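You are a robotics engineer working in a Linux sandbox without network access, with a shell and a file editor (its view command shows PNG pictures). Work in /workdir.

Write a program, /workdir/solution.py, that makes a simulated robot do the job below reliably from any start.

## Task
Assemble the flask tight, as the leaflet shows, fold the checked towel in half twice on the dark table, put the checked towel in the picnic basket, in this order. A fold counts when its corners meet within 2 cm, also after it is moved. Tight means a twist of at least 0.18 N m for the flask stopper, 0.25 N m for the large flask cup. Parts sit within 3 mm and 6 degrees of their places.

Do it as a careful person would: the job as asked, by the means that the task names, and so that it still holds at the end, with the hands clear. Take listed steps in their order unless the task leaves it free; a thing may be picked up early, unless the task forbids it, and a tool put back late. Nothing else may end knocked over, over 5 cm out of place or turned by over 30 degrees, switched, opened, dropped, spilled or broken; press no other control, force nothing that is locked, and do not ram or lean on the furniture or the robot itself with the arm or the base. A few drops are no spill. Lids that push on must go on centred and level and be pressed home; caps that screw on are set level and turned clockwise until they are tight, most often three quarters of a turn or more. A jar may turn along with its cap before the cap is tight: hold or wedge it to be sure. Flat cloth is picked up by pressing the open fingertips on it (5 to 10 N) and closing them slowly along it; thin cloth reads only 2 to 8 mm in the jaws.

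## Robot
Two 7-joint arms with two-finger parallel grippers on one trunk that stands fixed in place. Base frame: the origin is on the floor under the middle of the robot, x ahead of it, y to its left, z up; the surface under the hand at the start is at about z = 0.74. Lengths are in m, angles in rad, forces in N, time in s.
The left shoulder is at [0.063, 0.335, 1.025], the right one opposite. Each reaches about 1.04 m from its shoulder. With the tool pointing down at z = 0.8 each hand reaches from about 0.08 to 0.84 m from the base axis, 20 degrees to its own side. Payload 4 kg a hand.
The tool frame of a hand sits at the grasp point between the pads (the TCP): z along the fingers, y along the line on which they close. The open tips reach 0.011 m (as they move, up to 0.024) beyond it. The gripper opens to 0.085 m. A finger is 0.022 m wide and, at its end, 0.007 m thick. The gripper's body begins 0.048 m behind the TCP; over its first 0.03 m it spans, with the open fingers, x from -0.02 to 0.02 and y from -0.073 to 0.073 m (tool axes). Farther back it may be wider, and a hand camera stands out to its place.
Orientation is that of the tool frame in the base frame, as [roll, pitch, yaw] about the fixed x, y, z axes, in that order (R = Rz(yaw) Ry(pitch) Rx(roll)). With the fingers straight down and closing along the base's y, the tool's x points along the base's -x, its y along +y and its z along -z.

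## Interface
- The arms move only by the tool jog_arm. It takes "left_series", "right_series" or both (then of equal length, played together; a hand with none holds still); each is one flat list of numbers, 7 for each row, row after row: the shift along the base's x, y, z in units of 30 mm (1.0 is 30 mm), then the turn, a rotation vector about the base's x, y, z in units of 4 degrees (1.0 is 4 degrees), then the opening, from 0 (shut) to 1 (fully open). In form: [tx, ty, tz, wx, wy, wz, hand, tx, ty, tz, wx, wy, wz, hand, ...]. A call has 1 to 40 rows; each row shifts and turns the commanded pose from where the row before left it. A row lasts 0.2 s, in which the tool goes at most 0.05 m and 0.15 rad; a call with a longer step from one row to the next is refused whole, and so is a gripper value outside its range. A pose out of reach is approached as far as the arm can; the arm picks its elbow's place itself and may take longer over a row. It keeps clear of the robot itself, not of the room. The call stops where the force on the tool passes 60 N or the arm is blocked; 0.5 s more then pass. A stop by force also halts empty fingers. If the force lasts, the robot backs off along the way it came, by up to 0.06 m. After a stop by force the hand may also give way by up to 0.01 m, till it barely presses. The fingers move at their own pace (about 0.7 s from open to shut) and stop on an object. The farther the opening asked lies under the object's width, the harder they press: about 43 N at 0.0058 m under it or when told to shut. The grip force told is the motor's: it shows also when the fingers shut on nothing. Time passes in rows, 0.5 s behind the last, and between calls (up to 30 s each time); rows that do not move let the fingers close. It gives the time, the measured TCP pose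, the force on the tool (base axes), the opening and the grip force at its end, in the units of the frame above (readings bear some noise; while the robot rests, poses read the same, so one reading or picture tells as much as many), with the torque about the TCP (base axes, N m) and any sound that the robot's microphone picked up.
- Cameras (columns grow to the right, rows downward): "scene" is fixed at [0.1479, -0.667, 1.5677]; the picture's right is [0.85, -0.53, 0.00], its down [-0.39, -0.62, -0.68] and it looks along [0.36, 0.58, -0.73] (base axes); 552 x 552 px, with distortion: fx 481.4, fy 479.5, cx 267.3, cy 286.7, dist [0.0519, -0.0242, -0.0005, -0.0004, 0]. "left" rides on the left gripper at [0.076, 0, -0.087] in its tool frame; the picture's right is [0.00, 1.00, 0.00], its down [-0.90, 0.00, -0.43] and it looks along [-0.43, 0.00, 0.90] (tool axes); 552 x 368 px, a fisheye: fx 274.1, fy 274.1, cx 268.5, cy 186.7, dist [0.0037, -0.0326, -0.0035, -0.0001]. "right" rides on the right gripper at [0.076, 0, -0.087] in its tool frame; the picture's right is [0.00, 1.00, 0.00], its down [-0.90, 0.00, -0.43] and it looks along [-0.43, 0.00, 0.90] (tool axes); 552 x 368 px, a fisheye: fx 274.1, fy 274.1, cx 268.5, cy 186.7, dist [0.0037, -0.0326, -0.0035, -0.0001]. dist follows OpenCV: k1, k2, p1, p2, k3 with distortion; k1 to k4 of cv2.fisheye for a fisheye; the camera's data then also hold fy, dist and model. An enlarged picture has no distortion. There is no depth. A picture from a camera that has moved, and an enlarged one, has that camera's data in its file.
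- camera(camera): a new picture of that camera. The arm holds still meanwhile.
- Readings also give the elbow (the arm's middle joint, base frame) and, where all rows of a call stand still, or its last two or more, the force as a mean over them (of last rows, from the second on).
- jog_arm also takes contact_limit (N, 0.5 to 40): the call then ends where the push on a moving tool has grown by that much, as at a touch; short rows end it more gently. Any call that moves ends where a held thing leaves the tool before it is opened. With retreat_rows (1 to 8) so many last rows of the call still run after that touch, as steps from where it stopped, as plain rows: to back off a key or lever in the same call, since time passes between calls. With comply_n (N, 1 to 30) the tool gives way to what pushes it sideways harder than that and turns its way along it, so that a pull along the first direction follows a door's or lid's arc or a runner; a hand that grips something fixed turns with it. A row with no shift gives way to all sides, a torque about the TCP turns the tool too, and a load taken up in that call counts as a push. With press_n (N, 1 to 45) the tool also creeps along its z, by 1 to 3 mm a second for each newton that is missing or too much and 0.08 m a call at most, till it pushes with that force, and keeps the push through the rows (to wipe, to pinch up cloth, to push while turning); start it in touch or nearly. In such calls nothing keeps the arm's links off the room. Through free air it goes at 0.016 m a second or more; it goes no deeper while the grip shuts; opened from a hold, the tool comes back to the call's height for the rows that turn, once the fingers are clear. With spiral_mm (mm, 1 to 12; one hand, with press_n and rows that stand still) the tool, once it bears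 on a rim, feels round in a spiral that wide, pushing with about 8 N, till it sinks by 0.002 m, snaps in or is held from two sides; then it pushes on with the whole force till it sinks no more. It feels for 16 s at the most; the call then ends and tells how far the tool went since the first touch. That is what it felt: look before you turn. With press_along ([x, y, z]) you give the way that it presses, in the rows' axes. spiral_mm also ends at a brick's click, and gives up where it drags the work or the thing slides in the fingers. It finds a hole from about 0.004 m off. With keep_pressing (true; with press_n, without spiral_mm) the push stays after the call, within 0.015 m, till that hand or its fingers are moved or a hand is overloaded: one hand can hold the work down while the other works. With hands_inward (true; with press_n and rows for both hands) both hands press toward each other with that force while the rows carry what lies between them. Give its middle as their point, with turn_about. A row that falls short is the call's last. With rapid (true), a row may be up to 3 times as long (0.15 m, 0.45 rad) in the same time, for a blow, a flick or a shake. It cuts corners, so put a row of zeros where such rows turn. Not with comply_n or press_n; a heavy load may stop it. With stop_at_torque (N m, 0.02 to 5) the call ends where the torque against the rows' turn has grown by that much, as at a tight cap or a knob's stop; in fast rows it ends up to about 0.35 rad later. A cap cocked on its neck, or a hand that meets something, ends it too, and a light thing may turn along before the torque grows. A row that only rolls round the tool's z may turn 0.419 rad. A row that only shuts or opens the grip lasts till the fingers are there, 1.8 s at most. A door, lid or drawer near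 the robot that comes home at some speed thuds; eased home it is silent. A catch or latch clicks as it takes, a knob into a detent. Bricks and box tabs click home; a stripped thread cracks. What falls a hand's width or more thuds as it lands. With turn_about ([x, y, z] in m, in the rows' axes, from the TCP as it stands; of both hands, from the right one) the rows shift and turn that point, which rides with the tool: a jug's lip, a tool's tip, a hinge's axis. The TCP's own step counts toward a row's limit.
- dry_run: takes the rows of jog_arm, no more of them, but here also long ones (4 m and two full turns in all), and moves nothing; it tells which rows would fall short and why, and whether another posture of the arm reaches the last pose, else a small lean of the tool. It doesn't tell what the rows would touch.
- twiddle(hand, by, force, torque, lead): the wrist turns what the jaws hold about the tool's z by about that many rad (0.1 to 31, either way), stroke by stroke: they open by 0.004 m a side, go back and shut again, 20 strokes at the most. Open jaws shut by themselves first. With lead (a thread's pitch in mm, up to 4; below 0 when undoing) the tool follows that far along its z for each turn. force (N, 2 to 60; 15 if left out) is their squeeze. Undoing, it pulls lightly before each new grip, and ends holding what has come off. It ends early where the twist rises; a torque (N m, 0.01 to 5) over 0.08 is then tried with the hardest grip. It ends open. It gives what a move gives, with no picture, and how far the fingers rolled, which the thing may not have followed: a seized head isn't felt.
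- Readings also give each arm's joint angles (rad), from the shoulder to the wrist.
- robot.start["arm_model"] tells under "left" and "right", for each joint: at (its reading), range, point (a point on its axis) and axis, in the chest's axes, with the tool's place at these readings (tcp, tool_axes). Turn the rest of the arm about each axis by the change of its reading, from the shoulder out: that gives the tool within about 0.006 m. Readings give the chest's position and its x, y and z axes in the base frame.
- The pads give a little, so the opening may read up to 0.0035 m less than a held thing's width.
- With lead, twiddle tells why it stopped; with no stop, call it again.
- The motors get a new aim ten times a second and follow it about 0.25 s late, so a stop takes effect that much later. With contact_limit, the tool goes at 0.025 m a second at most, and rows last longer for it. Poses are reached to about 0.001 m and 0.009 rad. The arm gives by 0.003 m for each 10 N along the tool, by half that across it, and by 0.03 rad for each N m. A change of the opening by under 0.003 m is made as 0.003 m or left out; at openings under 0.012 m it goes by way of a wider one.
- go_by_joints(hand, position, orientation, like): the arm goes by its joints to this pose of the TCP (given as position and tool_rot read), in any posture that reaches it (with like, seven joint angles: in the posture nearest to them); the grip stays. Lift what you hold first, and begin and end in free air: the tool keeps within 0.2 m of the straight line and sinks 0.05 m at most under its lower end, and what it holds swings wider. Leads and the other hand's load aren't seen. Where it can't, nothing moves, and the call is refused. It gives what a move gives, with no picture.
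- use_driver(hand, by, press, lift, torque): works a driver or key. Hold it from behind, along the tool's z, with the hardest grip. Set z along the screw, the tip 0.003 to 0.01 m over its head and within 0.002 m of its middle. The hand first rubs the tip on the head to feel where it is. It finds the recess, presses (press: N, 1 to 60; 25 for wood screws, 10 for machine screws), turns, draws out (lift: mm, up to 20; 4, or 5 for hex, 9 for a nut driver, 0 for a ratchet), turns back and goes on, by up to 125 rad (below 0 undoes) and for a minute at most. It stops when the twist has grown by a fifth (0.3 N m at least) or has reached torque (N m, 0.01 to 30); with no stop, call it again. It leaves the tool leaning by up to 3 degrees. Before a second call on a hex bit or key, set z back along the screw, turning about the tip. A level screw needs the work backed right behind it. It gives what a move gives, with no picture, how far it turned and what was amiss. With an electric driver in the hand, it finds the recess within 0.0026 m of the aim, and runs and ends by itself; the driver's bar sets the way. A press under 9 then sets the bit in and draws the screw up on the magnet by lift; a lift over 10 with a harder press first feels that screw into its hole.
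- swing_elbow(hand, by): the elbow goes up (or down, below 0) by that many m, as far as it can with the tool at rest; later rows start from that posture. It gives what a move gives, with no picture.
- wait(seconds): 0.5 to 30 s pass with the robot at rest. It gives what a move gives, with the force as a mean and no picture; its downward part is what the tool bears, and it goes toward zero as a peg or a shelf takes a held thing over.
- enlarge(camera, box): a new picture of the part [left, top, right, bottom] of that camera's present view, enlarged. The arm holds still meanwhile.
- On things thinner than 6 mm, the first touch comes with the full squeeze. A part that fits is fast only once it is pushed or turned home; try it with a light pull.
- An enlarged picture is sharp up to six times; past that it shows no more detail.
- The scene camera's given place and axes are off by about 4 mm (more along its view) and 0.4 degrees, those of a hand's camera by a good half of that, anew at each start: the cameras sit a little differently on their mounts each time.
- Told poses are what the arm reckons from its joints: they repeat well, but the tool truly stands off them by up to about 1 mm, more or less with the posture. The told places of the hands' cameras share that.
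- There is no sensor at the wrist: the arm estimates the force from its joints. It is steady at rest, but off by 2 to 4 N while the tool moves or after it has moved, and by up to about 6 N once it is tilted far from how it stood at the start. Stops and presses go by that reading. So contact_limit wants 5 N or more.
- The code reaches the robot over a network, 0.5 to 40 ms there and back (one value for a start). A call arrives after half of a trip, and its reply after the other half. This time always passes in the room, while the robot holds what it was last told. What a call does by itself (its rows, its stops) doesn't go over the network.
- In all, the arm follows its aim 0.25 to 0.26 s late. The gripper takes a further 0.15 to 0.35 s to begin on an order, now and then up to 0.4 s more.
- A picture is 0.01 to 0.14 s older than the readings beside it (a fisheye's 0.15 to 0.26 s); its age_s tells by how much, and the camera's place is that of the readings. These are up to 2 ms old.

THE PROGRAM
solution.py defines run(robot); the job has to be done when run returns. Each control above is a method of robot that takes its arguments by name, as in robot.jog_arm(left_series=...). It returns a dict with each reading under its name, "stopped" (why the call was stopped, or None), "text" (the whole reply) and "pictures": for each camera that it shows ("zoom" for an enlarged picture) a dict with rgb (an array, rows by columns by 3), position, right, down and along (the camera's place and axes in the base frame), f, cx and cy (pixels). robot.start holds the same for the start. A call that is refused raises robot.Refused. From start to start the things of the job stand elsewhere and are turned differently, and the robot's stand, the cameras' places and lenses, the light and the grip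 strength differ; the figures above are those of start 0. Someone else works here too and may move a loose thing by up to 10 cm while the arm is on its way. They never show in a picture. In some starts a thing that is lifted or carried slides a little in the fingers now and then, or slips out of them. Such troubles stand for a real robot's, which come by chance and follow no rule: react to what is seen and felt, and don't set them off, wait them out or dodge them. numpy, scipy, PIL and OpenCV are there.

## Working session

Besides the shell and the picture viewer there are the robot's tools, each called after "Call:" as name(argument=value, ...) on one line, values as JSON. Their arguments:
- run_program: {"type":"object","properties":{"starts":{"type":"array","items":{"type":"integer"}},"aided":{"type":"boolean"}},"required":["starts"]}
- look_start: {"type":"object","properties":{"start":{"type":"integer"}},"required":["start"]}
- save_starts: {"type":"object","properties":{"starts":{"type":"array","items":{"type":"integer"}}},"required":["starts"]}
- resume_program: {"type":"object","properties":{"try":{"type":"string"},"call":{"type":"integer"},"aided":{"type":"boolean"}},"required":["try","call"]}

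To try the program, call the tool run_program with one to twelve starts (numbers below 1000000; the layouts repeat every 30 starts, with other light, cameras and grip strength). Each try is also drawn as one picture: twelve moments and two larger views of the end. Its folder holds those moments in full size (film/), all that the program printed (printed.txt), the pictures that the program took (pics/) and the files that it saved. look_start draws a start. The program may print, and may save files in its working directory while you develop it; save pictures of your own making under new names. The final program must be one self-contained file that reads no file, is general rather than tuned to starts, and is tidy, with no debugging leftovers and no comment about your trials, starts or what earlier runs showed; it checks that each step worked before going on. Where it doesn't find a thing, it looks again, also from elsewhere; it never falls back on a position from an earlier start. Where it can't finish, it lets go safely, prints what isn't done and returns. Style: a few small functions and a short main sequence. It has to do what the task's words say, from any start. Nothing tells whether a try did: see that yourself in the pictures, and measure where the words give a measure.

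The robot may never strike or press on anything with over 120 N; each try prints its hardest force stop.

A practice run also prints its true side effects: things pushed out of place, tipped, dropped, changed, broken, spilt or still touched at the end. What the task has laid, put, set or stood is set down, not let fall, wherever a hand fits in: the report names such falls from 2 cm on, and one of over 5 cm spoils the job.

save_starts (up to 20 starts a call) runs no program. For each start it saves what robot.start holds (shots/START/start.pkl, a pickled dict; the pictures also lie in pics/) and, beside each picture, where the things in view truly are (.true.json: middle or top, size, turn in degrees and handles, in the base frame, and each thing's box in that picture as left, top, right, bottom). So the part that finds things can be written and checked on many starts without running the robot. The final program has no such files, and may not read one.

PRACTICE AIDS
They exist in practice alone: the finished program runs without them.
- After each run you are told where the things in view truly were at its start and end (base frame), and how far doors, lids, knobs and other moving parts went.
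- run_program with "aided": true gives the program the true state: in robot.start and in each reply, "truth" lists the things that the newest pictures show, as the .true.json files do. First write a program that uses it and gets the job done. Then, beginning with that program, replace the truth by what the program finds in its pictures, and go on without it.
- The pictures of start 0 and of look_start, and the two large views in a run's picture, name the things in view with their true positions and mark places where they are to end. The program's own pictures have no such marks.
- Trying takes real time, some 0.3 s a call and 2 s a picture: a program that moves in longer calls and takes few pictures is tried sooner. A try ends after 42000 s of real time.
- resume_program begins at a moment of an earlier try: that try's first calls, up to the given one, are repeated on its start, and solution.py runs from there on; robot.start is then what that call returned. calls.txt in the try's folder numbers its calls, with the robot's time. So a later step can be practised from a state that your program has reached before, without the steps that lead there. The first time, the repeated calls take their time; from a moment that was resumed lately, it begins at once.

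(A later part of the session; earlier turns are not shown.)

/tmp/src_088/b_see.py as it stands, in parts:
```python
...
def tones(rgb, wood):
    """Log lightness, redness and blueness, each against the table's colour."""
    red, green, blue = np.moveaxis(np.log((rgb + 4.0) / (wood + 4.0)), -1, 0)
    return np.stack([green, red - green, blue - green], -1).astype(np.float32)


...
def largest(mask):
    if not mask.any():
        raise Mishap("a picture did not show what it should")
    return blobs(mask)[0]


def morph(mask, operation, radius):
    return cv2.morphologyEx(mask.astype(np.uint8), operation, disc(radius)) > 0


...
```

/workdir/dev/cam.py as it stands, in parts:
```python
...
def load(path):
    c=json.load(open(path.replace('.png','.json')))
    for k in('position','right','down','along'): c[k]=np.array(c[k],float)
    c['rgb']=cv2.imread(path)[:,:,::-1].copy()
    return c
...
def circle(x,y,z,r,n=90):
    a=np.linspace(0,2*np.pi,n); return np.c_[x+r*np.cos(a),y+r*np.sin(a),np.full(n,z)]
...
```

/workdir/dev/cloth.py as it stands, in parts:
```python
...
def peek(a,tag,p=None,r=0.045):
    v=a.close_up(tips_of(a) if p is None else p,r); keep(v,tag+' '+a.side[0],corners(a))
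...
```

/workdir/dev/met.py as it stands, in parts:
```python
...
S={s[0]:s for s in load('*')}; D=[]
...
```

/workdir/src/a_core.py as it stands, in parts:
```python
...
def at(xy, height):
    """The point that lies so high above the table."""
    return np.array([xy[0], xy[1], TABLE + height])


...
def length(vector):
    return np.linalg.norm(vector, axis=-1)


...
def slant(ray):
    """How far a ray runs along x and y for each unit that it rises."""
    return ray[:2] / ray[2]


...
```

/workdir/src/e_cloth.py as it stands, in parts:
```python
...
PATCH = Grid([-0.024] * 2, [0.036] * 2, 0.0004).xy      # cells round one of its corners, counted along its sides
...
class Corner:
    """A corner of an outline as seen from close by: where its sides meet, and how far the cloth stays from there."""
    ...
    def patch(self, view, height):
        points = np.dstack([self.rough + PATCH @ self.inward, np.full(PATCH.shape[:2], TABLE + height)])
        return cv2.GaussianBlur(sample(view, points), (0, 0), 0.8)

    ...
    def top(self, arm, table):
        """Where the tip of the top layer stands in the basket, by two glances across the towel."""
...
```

```bash
cd /workdir; echo 141; sed -n '/mounted grip/,$p' runs/090_start141/log.txt | grep -v "mishap \|  end \|  >" | cut -c1-190 | head -40; echo 190; sed -n '/mounted shoulder/,$p' runs/090_start190/log.txt | grep -v "  end " | cut -c1-210 | head -32; echo 119; grep "!!\|^zone\|MISHAP" runs/090_start119/log.txt | cut -c1-220; echo 176;  grep "!!\|MISHAP" runs/090_start176/log.txt runs/090_start181/log.txt runs/090_start173/log.txt -h| cut -c1-200
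```

```text
141
mounted grip band 203.2
measure shoulder ring 0.01 [-0.     -0.0004] c 1.0574 u 0.3593 r 0 true (array([ 1. , -1.4]), 0)
  picked shoulder ring r t 216.2 [ 0.5451 -0.2166  0.7613] [0.75 0.   0.  ] F [0.2, 0.1, 0.2] T [-0.06, 0.13, 0.06] op 0.0564 24.8
measure tea flask 0.162 [ 0.0001 -0.0008] c 1.6425 u 0.0959 r 0 true (array([ 1.6, -0.8]), 0)
slip [-0.3  1.2]
over seat 0.0134 True
  spiral r t 246.7 [ 0.5366 -0.3046  0.9044] [ 0.07  0.01 -0.01] F [0.4, -3.8, 8.2] T [-0.17, 0.17, 0.2] op 0.0564 23.8
over seat 0.0131 True
MISHAP the shoulder ring did not go on
examine shoulder ring 0.1683 [ 0.493 -0.226] 1.5708 2.3569 [(np.float32(0.17), 1.6)] {'centre': [0.475, -0.214, 0.745], 'yaw': -116.0, 'tilt': 0, 'foot_top_z': [0.74, 0.75]}
measure shoulder ring 0.01 [-0.0016 -0.0009] c 1.0844 u 0.2997 r 0 true (array([ 1.4, -0.9]), 0)
  picked shoulder ring r t 278.2 [ 0.4766 -0.215   0.7615] [1.35 0.   0.  ] F [0.1, 0.7, 1.2] T [-0.05, 0.14, 0.15] op 0.0564 24.0
measure tea flask 0.162 [-0.0001 -0.0007] c 1.5494 u 0.0977 r 0 true (array([ 1.5, -0.5]), 0)
slip [0.  2.1]
MISHAP the shoulder ring slid in the fingers
examine shoulder ring 0.1696 [ 0.4674 -0.2378] 1.5708 2.3569 [(np.float32(0.17), 1.6)] {'centre': [0.446, -0.23, 0.745], 'yaw': -167.0, 'tilt': 0, 'foot_top_z': [0.74, 0.75]}
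measure shoulder ring 0.01 [-0.003  -0.0009] c 1.0819 u 0.3191 r 0 true (array([ 1. , -0.9]), 0)
  picked shoulder ring r t 313.7 [ 0.4469 -0.2311  0.7615] [1.5 0.  0. ] F [-0.4, -0.6, 0.8] T [-0.04, 0.05, 0.17] op 0.0568 24.5
measure tea flask 0.162 [0. 0.] c 1.5935 u 0.097 r 0 true (array([ 1.6, -0.5]), 0)
slip [0.  2.7]
MISHAP the shoulder ring slid in the fingers
examine shoulder ring 0.1696 [ 0.466  -0.2234] 1.5708 0.6983 [(np.float32(0.17), 1.6)] {'centre': [0.445, -0.229, 0.745], 'yaw': 132.0, 'tilt': 0, 'foot_top_z': [0.74, 0.75]}
measure shoulder ring 0.01 [-0.001   0.0002] c 1.1105 u 0.2926 r 0 true (array([ 2. , -0.8]), 0)
  picked shoulder ring r t 347.6 [ 0.4471 -0.2297  0.7614] [1.35 0.   0.  ] F [-0.1, -0.2, 0.7] T [-0.22, 0.22, 0.2] op 0.056 24.4
measure tea flask 0.162 [ 0.     -0.0001] c 1.5338 u 0.1285 r 0 true (array([ 1.6, -0.6]), 0)
slip [0.  2.1]
MISHAP the shoulder ring slid in the fingers
examine shoulder ring 0.173 [ 0.4674 -0.2246] 1.5708 0.7856 [(np.float32(0.17), 1.6)] {'centre': [0.446, -0.23, 0.745], 'yaw': 81.0, 'tilt': 0, 'foot_top_z': [0.74, 0.75]}
measure shoulder ring 0.01 [-0.0029 -0.0011] c 1.127 u 0.287 r 0 true (array([ 1.1, -1.1]), 0)
  picked shoulder ring r t 379.9 [ 0.4469 -0.2311  0.7609] [1.5 0.  0. ] F [0.8, 0.6, 0.3] T [-0.11, 0.17, 0.09] op 0.0568 25.0
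measure tea flask 0.162 [-0.      0.0002] c 1.5832 u 0.099 r 0 true (array([ 1.6, -0.4]), 0)
slip [-0.3  2.1]
MISHAP the shoulder ring slid in the fingers
examine shoulder ring 0.1687 [ 0.4354 -0.2468] 1.5708 4.5391 [(np.float32(0.17), 1.6)] {'centre': [0.445, -0.229, 0.745], 'yaw': 21.0, 'tilt': 0, 'foot_top_z': [0.74, 0.75]}
measure shoulder ring 0.01 [-0.0018  0.0001] c 1.1015 u 0.3183 r 0 true (array([ 1.2, -0.9]), 0)
  picked shoulder ring r t 417.4 [ 0.4459 -0.2301  0.7607] [1.35 0.   0.  ] F [0.6, -0.3, 0.1] T [-0.07, 0.16, 0.12] op 0.056 24.4
measure tea flask 0.162 [ 0.0001 -0.0001] c 1.6132 u 0.097 r 0 true (array([ 1.6, -0.5]), 0)
slip [0.  2.1]
MISHAP the shoulder ring slid in the fingers
FAILED mount kept going wrong
190
mounted shoulder ring 200.2
measure leaf infuser 0.05 [-0.0006 -0.0011] c 0.9295 u 0.2428 r 0.0321 true (array([-0.6, -1.1]), 0)
  picked leaf infuser l t 209.9 [0.6994 0.543  0.8073] [0.3 0.  0. ] F [-0.9, -0.9, -1.6] T [0.35, -0.29, -0.15] op 0.034 26.7
measure tea flask 0.162 [ 0.     -0.0002] c 1.5259 u 0.1099 r 0 true (array([-0.8, -0.9]), 0)
slip [ 0.  -0.3]
   !! 219.5 ['stopped in row 2 (left hand): the held thing left the tool; the commanded pose is now the measured one']
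over seat 0.0054 True
  spiral l t 242.2 [0.4881 0.3341 0.9336] [ 0.02 -0.    0.  ] F [0.8, 3.0, 8.4] T [0.1, 0.01, -0.17] op 0.0 21.3
      > the left tool went since the first touch: [-0.0005, -0.0033, 0.0003]
over seat 0.0055 True
MISHAP the leaf infuser did not go on
  mishap l t 244.1 [0.4867 0.3326 0.9906] [ 0.02 -0.    0.  ] F [-1.1, -2.4, -1.4] T [0.47, -0.41, -0.25] op 0.0 21.5
  mishap r t 244.1 [ 0.4199 -0.4787  1.12  ] [0.  0.1 0. ] F [1.6, -1.2, -1.6] T [0.22, 0.13, 0.05] op 0.0853 0.1
measure tea flask 0.162 [ 0.0002 -0.0015] c 0.5667 u 0.1189 r 0 true (array([-0.5, -1.4]), 0)
  picked tea flask l t 257.1 [0.4894 0.3367 0.8955] [-0.  0.  0.] F [-0.7, -3.2, 0.8] T [0.58, -0.26, -0.23] op 0.0567 26.7
MISHAP the fingers missed the tea flask
  mishap l t 257.1 [0.4894 0.3367 0.8955] [-0.  0.  0.] F [-0.7, -3.2, 0.8] T [0.58, -0.26, -0.23] op 0.0567 26.7
  mishap r t 257.1 [ 0.4199 -0.4788  1.12  ] [0.  0.1 0. ] F [1.8, -0.9, -1.3] T [0.16, 0.21, -0.02] op 0.0853 0.2
examine tea flask 0.1693 [0.3289 0.4209] 1.5708 2.4572 [(np.float32(0.17), 1.6)] {'centre': [0.49, 0.338, 0.821], 'yaw': -172.0, 'tilt': 0, 'foot_top_z': [0.74, 0.902]}
measure tea flask 0.162 [0.0002 0.0088] c 0.0681 u 0.4147 r 0 true (array([-142.8,   43.8]), 0)
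examine tea flask 0.0608 [0.626  0.1971] 1.5708 5.955 [(np.float32(0.06), 1.6)] {'centre': [0.49, 0.338, 0.821], 'yaw': -172.0, 'tilt': 0, 'foot_top_z': [0.74, 0.902]}
measure tea flask 0.162 [0.0047 0.01  ] c 0.0902 u 0.6663 r 0 true (array([114.7, -86. ]), 0)
examine tea flask 0.0397 [0.6534 0.2711] 1.5708 1.7923 [(np.float32(0.04), 1.6)] {'centre': [0.49, 0.338, 0.821], 'yaw': -172.0, 'tilt': 0, 'foot_top_z': [0.74, 0.902]}
measure tea flask 0.162 [-0.0053 -0.0086] c 0.0887 u 0.6435 r 0 true (array([124.7, -56.6]), 0)
examine tea flask 0.0 [0.5602 0.3113] 1.5708 2.0525 [(np.float32(0.0), 1.6)] {'centre': [0.49, 0.338, 0.821], 'yaw': -172.0, 'tilt': 0, 'foot_top_z': [0.74, 0.902]}
measure tea flask 0.162 [ 0.0032 -0.0087] c 0.0346 u 0.6896 r 0 true (array([119.2, -14.7]), 0)
examine tea flask 0.1705 [0.3777 0.3171] 1.5708 4.712 [(np.float32(0.17), 1.6)] {'centre': [0.49, 0.338, 0.821], 'yaw': -172.0, 'tilt': 0, 'foot_top_z': [0.74, 0.902]}
measure tea flask 0.162 [-0.0001  0.0093] c 0.0625 u 0.4054 r 0 true (array([-143.1,   44.3]), 0)
examine tea flask 0.0899 [0.6285 0.2202] 1.5708 0.1156 [(np.float32(0.09), 1.6)] {'centre': [0.49, 0.338, 0.821], 'yaw': -172.0, 'tilt': 0, 'foot_top_z': [0.74, 0.902]}
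measure tea flask 0.162 [0.0069 0.0042] c 0.0858 u 0.7113 r 0 true (array([ 108.9, -151.8]), 0)
examine tea flask 0.0407 [0.6435 0.1863] 1.5708 0.3469 [(np.float32(0.04), 1.6)] {'centre': [0.49, 0.338, 0.821], 'yaw': -172.0, 'tilt': 0, 'foot_top_z': [0.74, 0.902]}
measure tea flask 0.162 [ 0.0054 -0.007 ] c 0.0875 u 0.6754 r 0 true (array([ 107.4, -195. ]), 0)
119
   !! 94.4 ['stopped in row 4 (left hand): the held thing left the tool; the commanded pose is now the measured one']
MISHAP the left arm was stopped on its way
MISHAP the fingers missed the grip band
zone Zone(near=np.float64(0.21700000000000014), far=np.float64(0.5720000000000001), y=0, ground=Ground(mix=(1, -0.5, -1.3), reach=20)) 0.217 0.7269 [array([ 0.429, -0.604]), np.float64(-9.769962616701378e-15)] true Zone(
   !! 1072.6 ['right hand out of reach, approached as far as the arm can: row 3 (row 3: the arm would meet the other arm; short by 0.017 m and 0.']
   !! 1736.5 ['stopped in row 3 (left hand): the held thing left the tool; the commanded pose is now the measured one']
   !! 1961.7 ['right hand out of reach, approached as far as the arm can: row 3 (row 3: the arm would meet the other arm; short by 0.007 m and 0.']
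   !! 2387.9 ['right hand out of reach, approached as far as the arm can: row 4 (row 4: the arm would meet the other arm; short by 0.018 m and 0.']
176
   !! 76.9 ['stopped in row 5 (left hand): the held thing left the tool; the commanded pose is now the measured one']
MISHAP the left arm was stopped on its way
   !! 887.8 ['stopped in row 1 (right hand): the held thing left the tool; the commanded pose is now the measured one']
   !! 2474.9 ['stopped in row 3 (right hand): the held thing left the tool; the commanded pose is now the measured one']
   !! 2539.3 ['stopped in row 8 (left hand): the held thing left the tool; the commanded pose is now the measured one']
MISHAP the towel did not follow both hands
   !! 903.5 ['stopped in row 13 (left hand): the held thing left the tool; the commanded pose is now the measured one']
   !! 1510.3 ["right hand out of reach, approached as far as the arm can: row 23 (row 23: the arm would meet the robot's body; short by 0.005 m a"]
MISHAP the towel did not follow both hands
MISHAP the fingers did not get the towel
   !! 1095.8 ['stopped in row 24 (left hand): the arm was blocked (hand on the other arm); the commanded pose is now the measured one'] [[0.3162, 0.1882, 1.328], [0.6257, 0.237, 0.7942], [0.525, 0.763
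MISHAP the towel did not follow both hands
   !! 2341.5 ['stopped in row 7 (right hand): the held thing left the tool; the commanded pose is now the measured one']
```

```bash
cd /workdir; cat > /tmp/t1.py <<'EOF'
import sys,glob,pickle,cv2,numpy as np
sys.path.insert(0,'/workdir'); import solution as S
def tops():
    for d in sorted(glob.glob('/workdir/runs/090_*')):
        for f in sorted(glob.glob(d+'/stack*.pkl'),key=lambda f:int(f.split('stack')[-1][:-4])):
            v,rough,inward,t,k,tip=pickle.load(open(f,'rb'))
            if len(v)>2:
                c=S.Corner.__new__(S.Corner); c.rough,c.inward,c.tip=rough,inward,tip; yield '%s.%d'%(d[-3:],k),v,c,t
if __name__=='__main__':
    T=[]
    for tag,v,c,t in tops():
        ims=[]
        for w,h in zip(v[:3],(0.006,0.019,0.019)):
            im=np.ascontiguousarray(np.uint8(np.clip(c.patch(w,h)*1.2,0,255))[...,::-1])
            for p in t:
                q=((p[:2]+S.slant(w['position']-p)*(S.TABLE+h-p[2])-c.rough)@c.inward.T+0.024)/0.0004; cv2.circle(im,(int(q[1]),int(q[0])),2,(255,0,0),1)
            ims.append(im)
        o=np.hstack(ims); cv2.putText(o,tag,(3,14),0,0.5,(0,255,0),1); T.append(o)
    T+=[T[0]*0]*(-len(T)%4); cv2.imwrite('/tmp/m.png',np.vstack([np.hstack(T[i:i+4]) for i in range(0,len(T),4)]))
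EOF
python3 /tmp/t1.py
```

```text
(no output)
```

View /tmp/m.png

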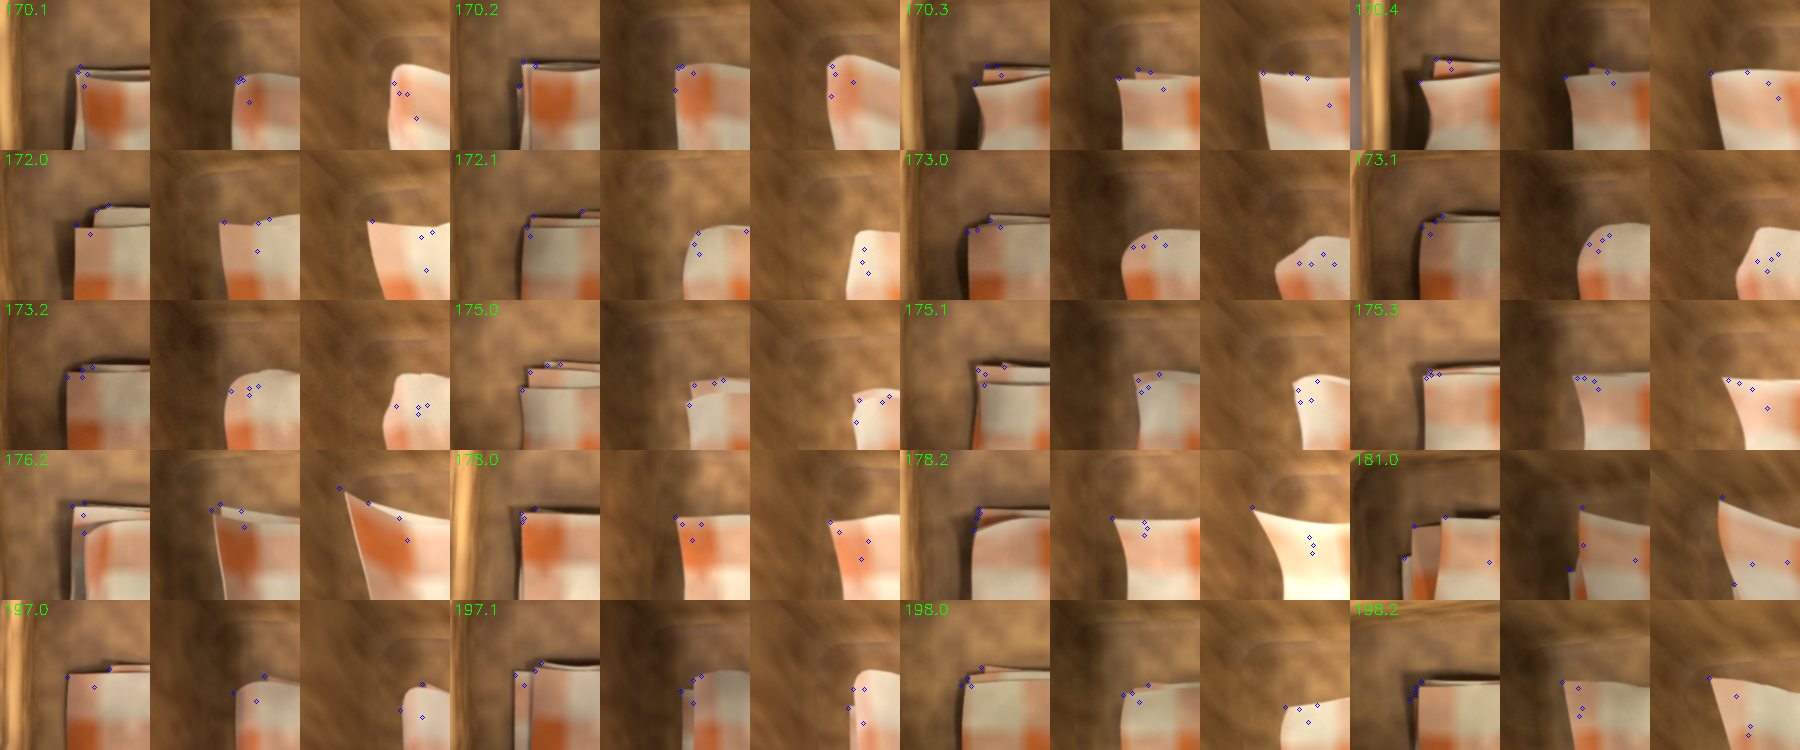

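```bash
cd /workdir; grep -h -B3 "^slip" runs/0[89][038]_*/log.txt | grep -A3 "picked shoulder" | grep "^slip" | tr -d '\n' | sed 's/slip//g'; echo; grep -n "enlarge" runs/090_start141/calls.txt | tail -22 | cut -c1-110; ls runs/090_start141/pics | tail -12; grep -B8 -A1 "1072.6" runs/090_start119/log.txt | cut -c1-200; grep -n "^zone" runs/090_start176/log.txt | cut -c1-120
```

```text
 [0.3 0.3] [0. 0.] [ 0.3 -0.3] [0. 0.] [ 0.  -0.3] [0.3 0.3] [ 0.3 -0.3] [0.3 0. ] [-0.3  0.3] [ 0.  -0.6] [0.6 0.3] [0. 0.] [ 0.  -0.3] [-0.3  0.3] [0.3 0. ] [-0.3  0. ] [0.3 0.3] [0.  0.6] [ 0.3 -0.3] [-0.3 -2.7] [0. 0.] [0.6 2.1] [-0.9 -0.6] [0.  0.3] [0.3 0. ] [0.6 0. ] [0.3 0. ] [-0.3  1.2] [0.  2.1] [0.  2.7] [0.  2.1] [-0.3  2.1] [0.  2.1] [0.  0.3] [0. 0.] [-0.3 -0.3] [0.  0.3] [ 0.  -0.3] [ 0.  -0.9] [0.6 0.3] [0.  0.6] [ 1.8 -6. ] [-0.3 -5.4] [-0.9  0.6] [0.3 0. ]
169:169 283.7 s enlarge
171:171 284.7 s enlarge
183:183 302.6 s enlarge
184:184 302.7 s enlarge
194:194 314.6 s enlarge
196:196 319.3 s enlarge
198:198 320.4 s enlarge
210:210 338.3 s enlarge
211:211 338.5 s enlarge
219:219 348.5 s enlarge
221:221 353.0 s enlarge
223:223 354.0 s enlarge
235:235 371.8 s enlarge
236:236 372.0 s enlarge
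242:242 380.9 s enlarge
244:244 385.6 s enlarge
246:246 386.6 s enlarge
259:259 407.4 s enlarge
260:260 407.6 s enlarge
269:269 418.4 s enlarge
271:271 422.9 s enlarge
273:273 423.9 s enlarge
290_right.json
290_right.png
293_zoom.json
293_zoom.png
294_zoom.json
294_zoom.png
303_zoom.json
303_zoom.png
305_zoom.json
305_zoom.png
307_zoom.json
307_zoom.png
SIGHT 4 size [160. 436.] area 0.495 miss [3, 4, 1, 3] t 1036.9 real 1995 [[369,218,1],[372,-220,1],[368,-219,2],[372,211,3]] open 0.52 
RESULT t 1036.9 real 1996 [[369,218,1],[372,-220,1],[368,-219,2],[372,211,3]] open 0.52 
   max gap xy 438 xyz 438 pairs [8, 4, 438, 430]
    fits [0.0035 0.006 ] 0.9895 skew 0.0
    stripe [-0.]
STRIP t 1036.9 real 1997 [[369,218,1],[372,-220,1],[368,-219,2],[372,211,3]] open 0.52 
   F2 aim off -2.5
    lifted 46 l 5.2/6
   !! 1072.6 ['right hand out of reach, approached as far as the arm can: row 3 (row 3: the arm would meet the other arm; short by 0.017 m and 0.']
    clamped l 5.2/6 r 0.0/18
100:zone Zone(near=np.float64(0.26900000000000013), far=np.float64(0.6240000000000001), y=0, ground=Ground(mix=(1, -0.5,
```

```bash
cd /workdir; grep "lifted 4[16]\|clamped" runs/090_start119/log.txt | cut -c1-200; grep -h "lifted 46\|   clamped l" runs/090_start1[79]*/log.txt | tr -d '\n' | sed 's/    lifted 46/ |/g; s/    clamped/ >/g'; python3 - <<'EOF'
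import cv2,numpy as np
a=cv2.imread('runs/090_start119/peek.png')[:300,:900]
b=np.hstack([cv2.resize(cv2.imread('runs/090_start141/pics/%d_zoom.png'%n),(450,400)) for n in (303,307)])
cv2.imwrite('/tmp/m.png',np.vstack([a,b]))
EOF
```

```text
    lifted 41 l 2.4/23 r 2.4/22
    lifted 46 l 5.2/6
    clamped l 5.2/6 r 0.0/18
   d:clamped t 1076.8 real 2178 [[401,208,1],[401,-202,1],[398,-201,2],[402,200,3]] open 0.44 
    lifted 41 l 2.4/23 r 2.4/23
    lifted 46 l 2.0/23
    clamped l 2.0/23 r 0.0/19
   d:clamped t 1966.2 real 4817 [[406,-205,6],[409,195,3],[411,207,1],[404,-202,1]] open 0.44 
    lifted 41 l 2.4/22 r 2.4/23
    lifted 46 l 5.2/4
    clamped l 5.2/3 r 0.0/19
   d:clamped t 2391.6 real 6083 [[398,-202,2],[397,197,1],[401,204,1],[400,-203,1]] open 0.44 
 | l 0.0/36 > l 2.8/44 r 3.6/44 | l 5.2/9 > l 5.2/10 r 3.6/44 | l 5.2/7 > l 5.2/7 r 3.6/44 | l 4.0/16 > l 4.8/7 r 4.0/43 | l 2.8/44 > l 2.8/44 r 4.0/38 | l 3.5/22 > l 3.5/21 r 4.9/4 | l 3.2/22 > l 3.2/22 r 4.3/3 | l 2.7/33 > l 2.7/33 r 4.2/33 | l 2.7/33 > l 2.7/33 r 4.2/33 | l 2.7/33 > l 2.7/33 r 3.4/33 | l 3.7/32 > l 3.7/32 r 4.8/6 | l 3.2/32 > l 3.2/32 r 3.7/32 | l 4.8/8 > l 4.8/9 r 3.7/31 | l 3.7/32 > l 3.7/32 r 3.7/32 | l 2.0/35 > l 2.0/34 r 3.2/34 | l 2.0/35 > l 2.0/35 r 3.2/35 | l 3.2/35 > l 3.2/35 r 4.1/34 | l 3.2/35 > l 3.2/34 r 3.2/35 | l 2.0/35 > l 2.0/35 r 3.5/35 | l 5.5/7 > l 5.1/6 r 3.9/36 | l 5.1/5 > l 5.1/7 r 3.9/36 | l 5.1/6 > l 5.1/6 r 3.9/35 | l 6.5/5 > l 6.5/6 r 4.4/20 | l 5.1/3 > l 5.1/3 r 4.4/19 | l 5.1/4 > l 5.1/5 r 4.4/20 | l 2.8/37 > l 2.8/37 r 4.0/37 | l 1.6/36 > l 1.6/37 r 2.8/37 | l 2.8/36 > l 2.8/37 r 4.0/37 | l 3.2/37 > l 3.2/36 r 3.6/37 | l 3.2/36 > l 3.2/37 r 3.2/37
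```

```bash
cd /workdir; cat > /tmp/t2.py <<'EOF'
import sys; sys.path.insert(0,'/tmp')
from t1 import *
def outermost(c,view,mix,thr):
    rgb=c.patch(view,0.019); depth=S.PATCH.min(-1)
    f=S.tones(rgb,np.median(rgb[depth<-0.012],0))@mix
    lo,hi=np.percentile(f[depth<-0.012],90),np.percentile(f[depth>0.02],60)
    cells=S.PATCH[S.largest(S.morph(f>lo+thr*(hi-lo),cv2.MORPH_OPEN,1))]
    return S.at(c.rough+cells[cells.sum(1).argmin()]@c.inward,0.019)
D=list(tops())
for tag,v,c,t in D:
    G=1000*S.length(t[:,None]-t).max(); top=t[t[:,2].argmax()]-S.at(c.tip,0.006); out=[]
    for mix,thr in (((1,2,1),0.3),((1,2,1),0.2),((1,3,2),0.25),((0.5,2,1.5),0.3)):
        (a,g),(b,h)=[(p,S.slant(w['position']-p)) for w in v[1:3] for p in [outermost(c,w,mix,thr)]]
        e=a+np.append(g,1)*((a-b)[:2]@(h-g))/S.length(h-g)**2-S.at(c.tip,0.006)
        out.append('%3.0f %3.0f %3.0f =%3.0f'%(*(1000*e[:2]@c.inward.T),1000*e[2],1000*S.length(e)))
    print(tag,'G %3.0f'%G,'true %3.0f %3.0f %3.0f =%3.0f'%(*(1000*top[:2]@c.inward.T),1000*top[2],1000*S.length(top)),'|',' | '.join(out))
EOF
python3 /tmp/t2.py
```

```text
170.1 G   9 true   2   4  10 = 11 |  10  12  23 = 27 |  11  12  24 = 29 |  11  11  24 = 29 |  11  11  23 = 28
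170.2 G  11 true   1   4  13 = 14 |   3   3  14 = 15 |   7   7  21 = 23 |   7   7  21 = 23 |   6   6  20 = 22
170.3 G  17 true   6   0  16 = 17 |   8   1  18 = 20 |   8   1  17 = 19 |   8   1  18 = 19 |   8   1  18 = 19
170.4 G  18 true   8  -1  15 = 17 |  10   6  18 = 22 |  10   5  18 = 21 |  11   3  18 = 21 |  11   2  17 = 21
172.0 G  18 true   7   1  14 = 16 |  11   3  20 = 23 |  12   4  22 = 26 |  12   4  22 = 25 |  12   4  21 = 24
172.1 G  23 true  -0   4   2 =  5 |   4   8  10 = 13 |   4   8  10 = 13 |   4   8  10 = 13 |   4   8  10 = 14
173.0 G  13 true   7  -0   2 =  7 |  13   7  16 = 21 |  19  14  27 = 36 |  17  14  26 = 34 |  18  13  26 = 34
173.1 G   9 true   5   1   1 =  6 |   5   8  10 = 13 |  11  16  22 = 29 |  12  14  21 = 28 |   5   7  10 = 13
173.2 G  11 true   5   0   3 =  6 |   5   6  11 = 13 |  13  14  25 = 31 |  11  15  24 = 31 |   3   7  11 = 13
175.0 G  18 true   4   4   3 =  7 |   4   4   5 =  8 |  17  18  28 = 37 |  17  18  29 = 38 |   4   4   6 =  8
175.1 G  11 true   1  11   8 = 14 |   1   0   8 =  8 |  12  11  25 = 30 |  11  11  24 = 28 |  10   9  23 = 26
175.3 G  12 true   4   1  12 = 13 |   4   0  13 = 13 |  10   7  24 = 27 |  10   7  24 = 27 |   4   0  13 = 13
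176.2 G  21 true  10   4  25 = 27 |   8   7  24 = 27 |   8   8  24 = 27 |   8   8  25 = 27 |   8   8  25 = 27
178.0 G  11 true  -0   0  10 = 10 |   1   2  11 = 12 |   1   2  12 = 12 |   1   2  11 = 12 |   1   2  11 = 12
178.2 G  18 true   7   0  19 = 20 |   8   2  19 = 21 |   8   1  19 = 20 |   8   1  19 = 20 |   8   1  19 = 20
181.0 G  33 true  -0  12  19 = 23 |   1  11  19 = 22 |  -8   6  14 = 17 |  -9   6  13 = 17 |  -9   5  13 = 16
197.0 G 106 true  79  76  12 =110 |  16  15  23 = 32 |  15  17  24 = 34 |  16  16  24 = 33 |  16  15  23 = 31
197.1 G  12 true   3   8   7 = 12 |   5  11  11 = 17 |  12  18  22 = 31 |  12  17  22 = 30 |  12  16  21 = 29
198.0 G  12 true   8  -0   5 =  9 |  18  14  27 = 36 |  19  14  28 = 37 |  19  14  28 = 37 |  18  14  27 = 36
198.2 G  16 true   2  -1  15 = 15 |   2  -1  15 = 15 | -20  -3   7 = 21 | -20  -8   4 = 22 | -20  -7   5 = 21
```

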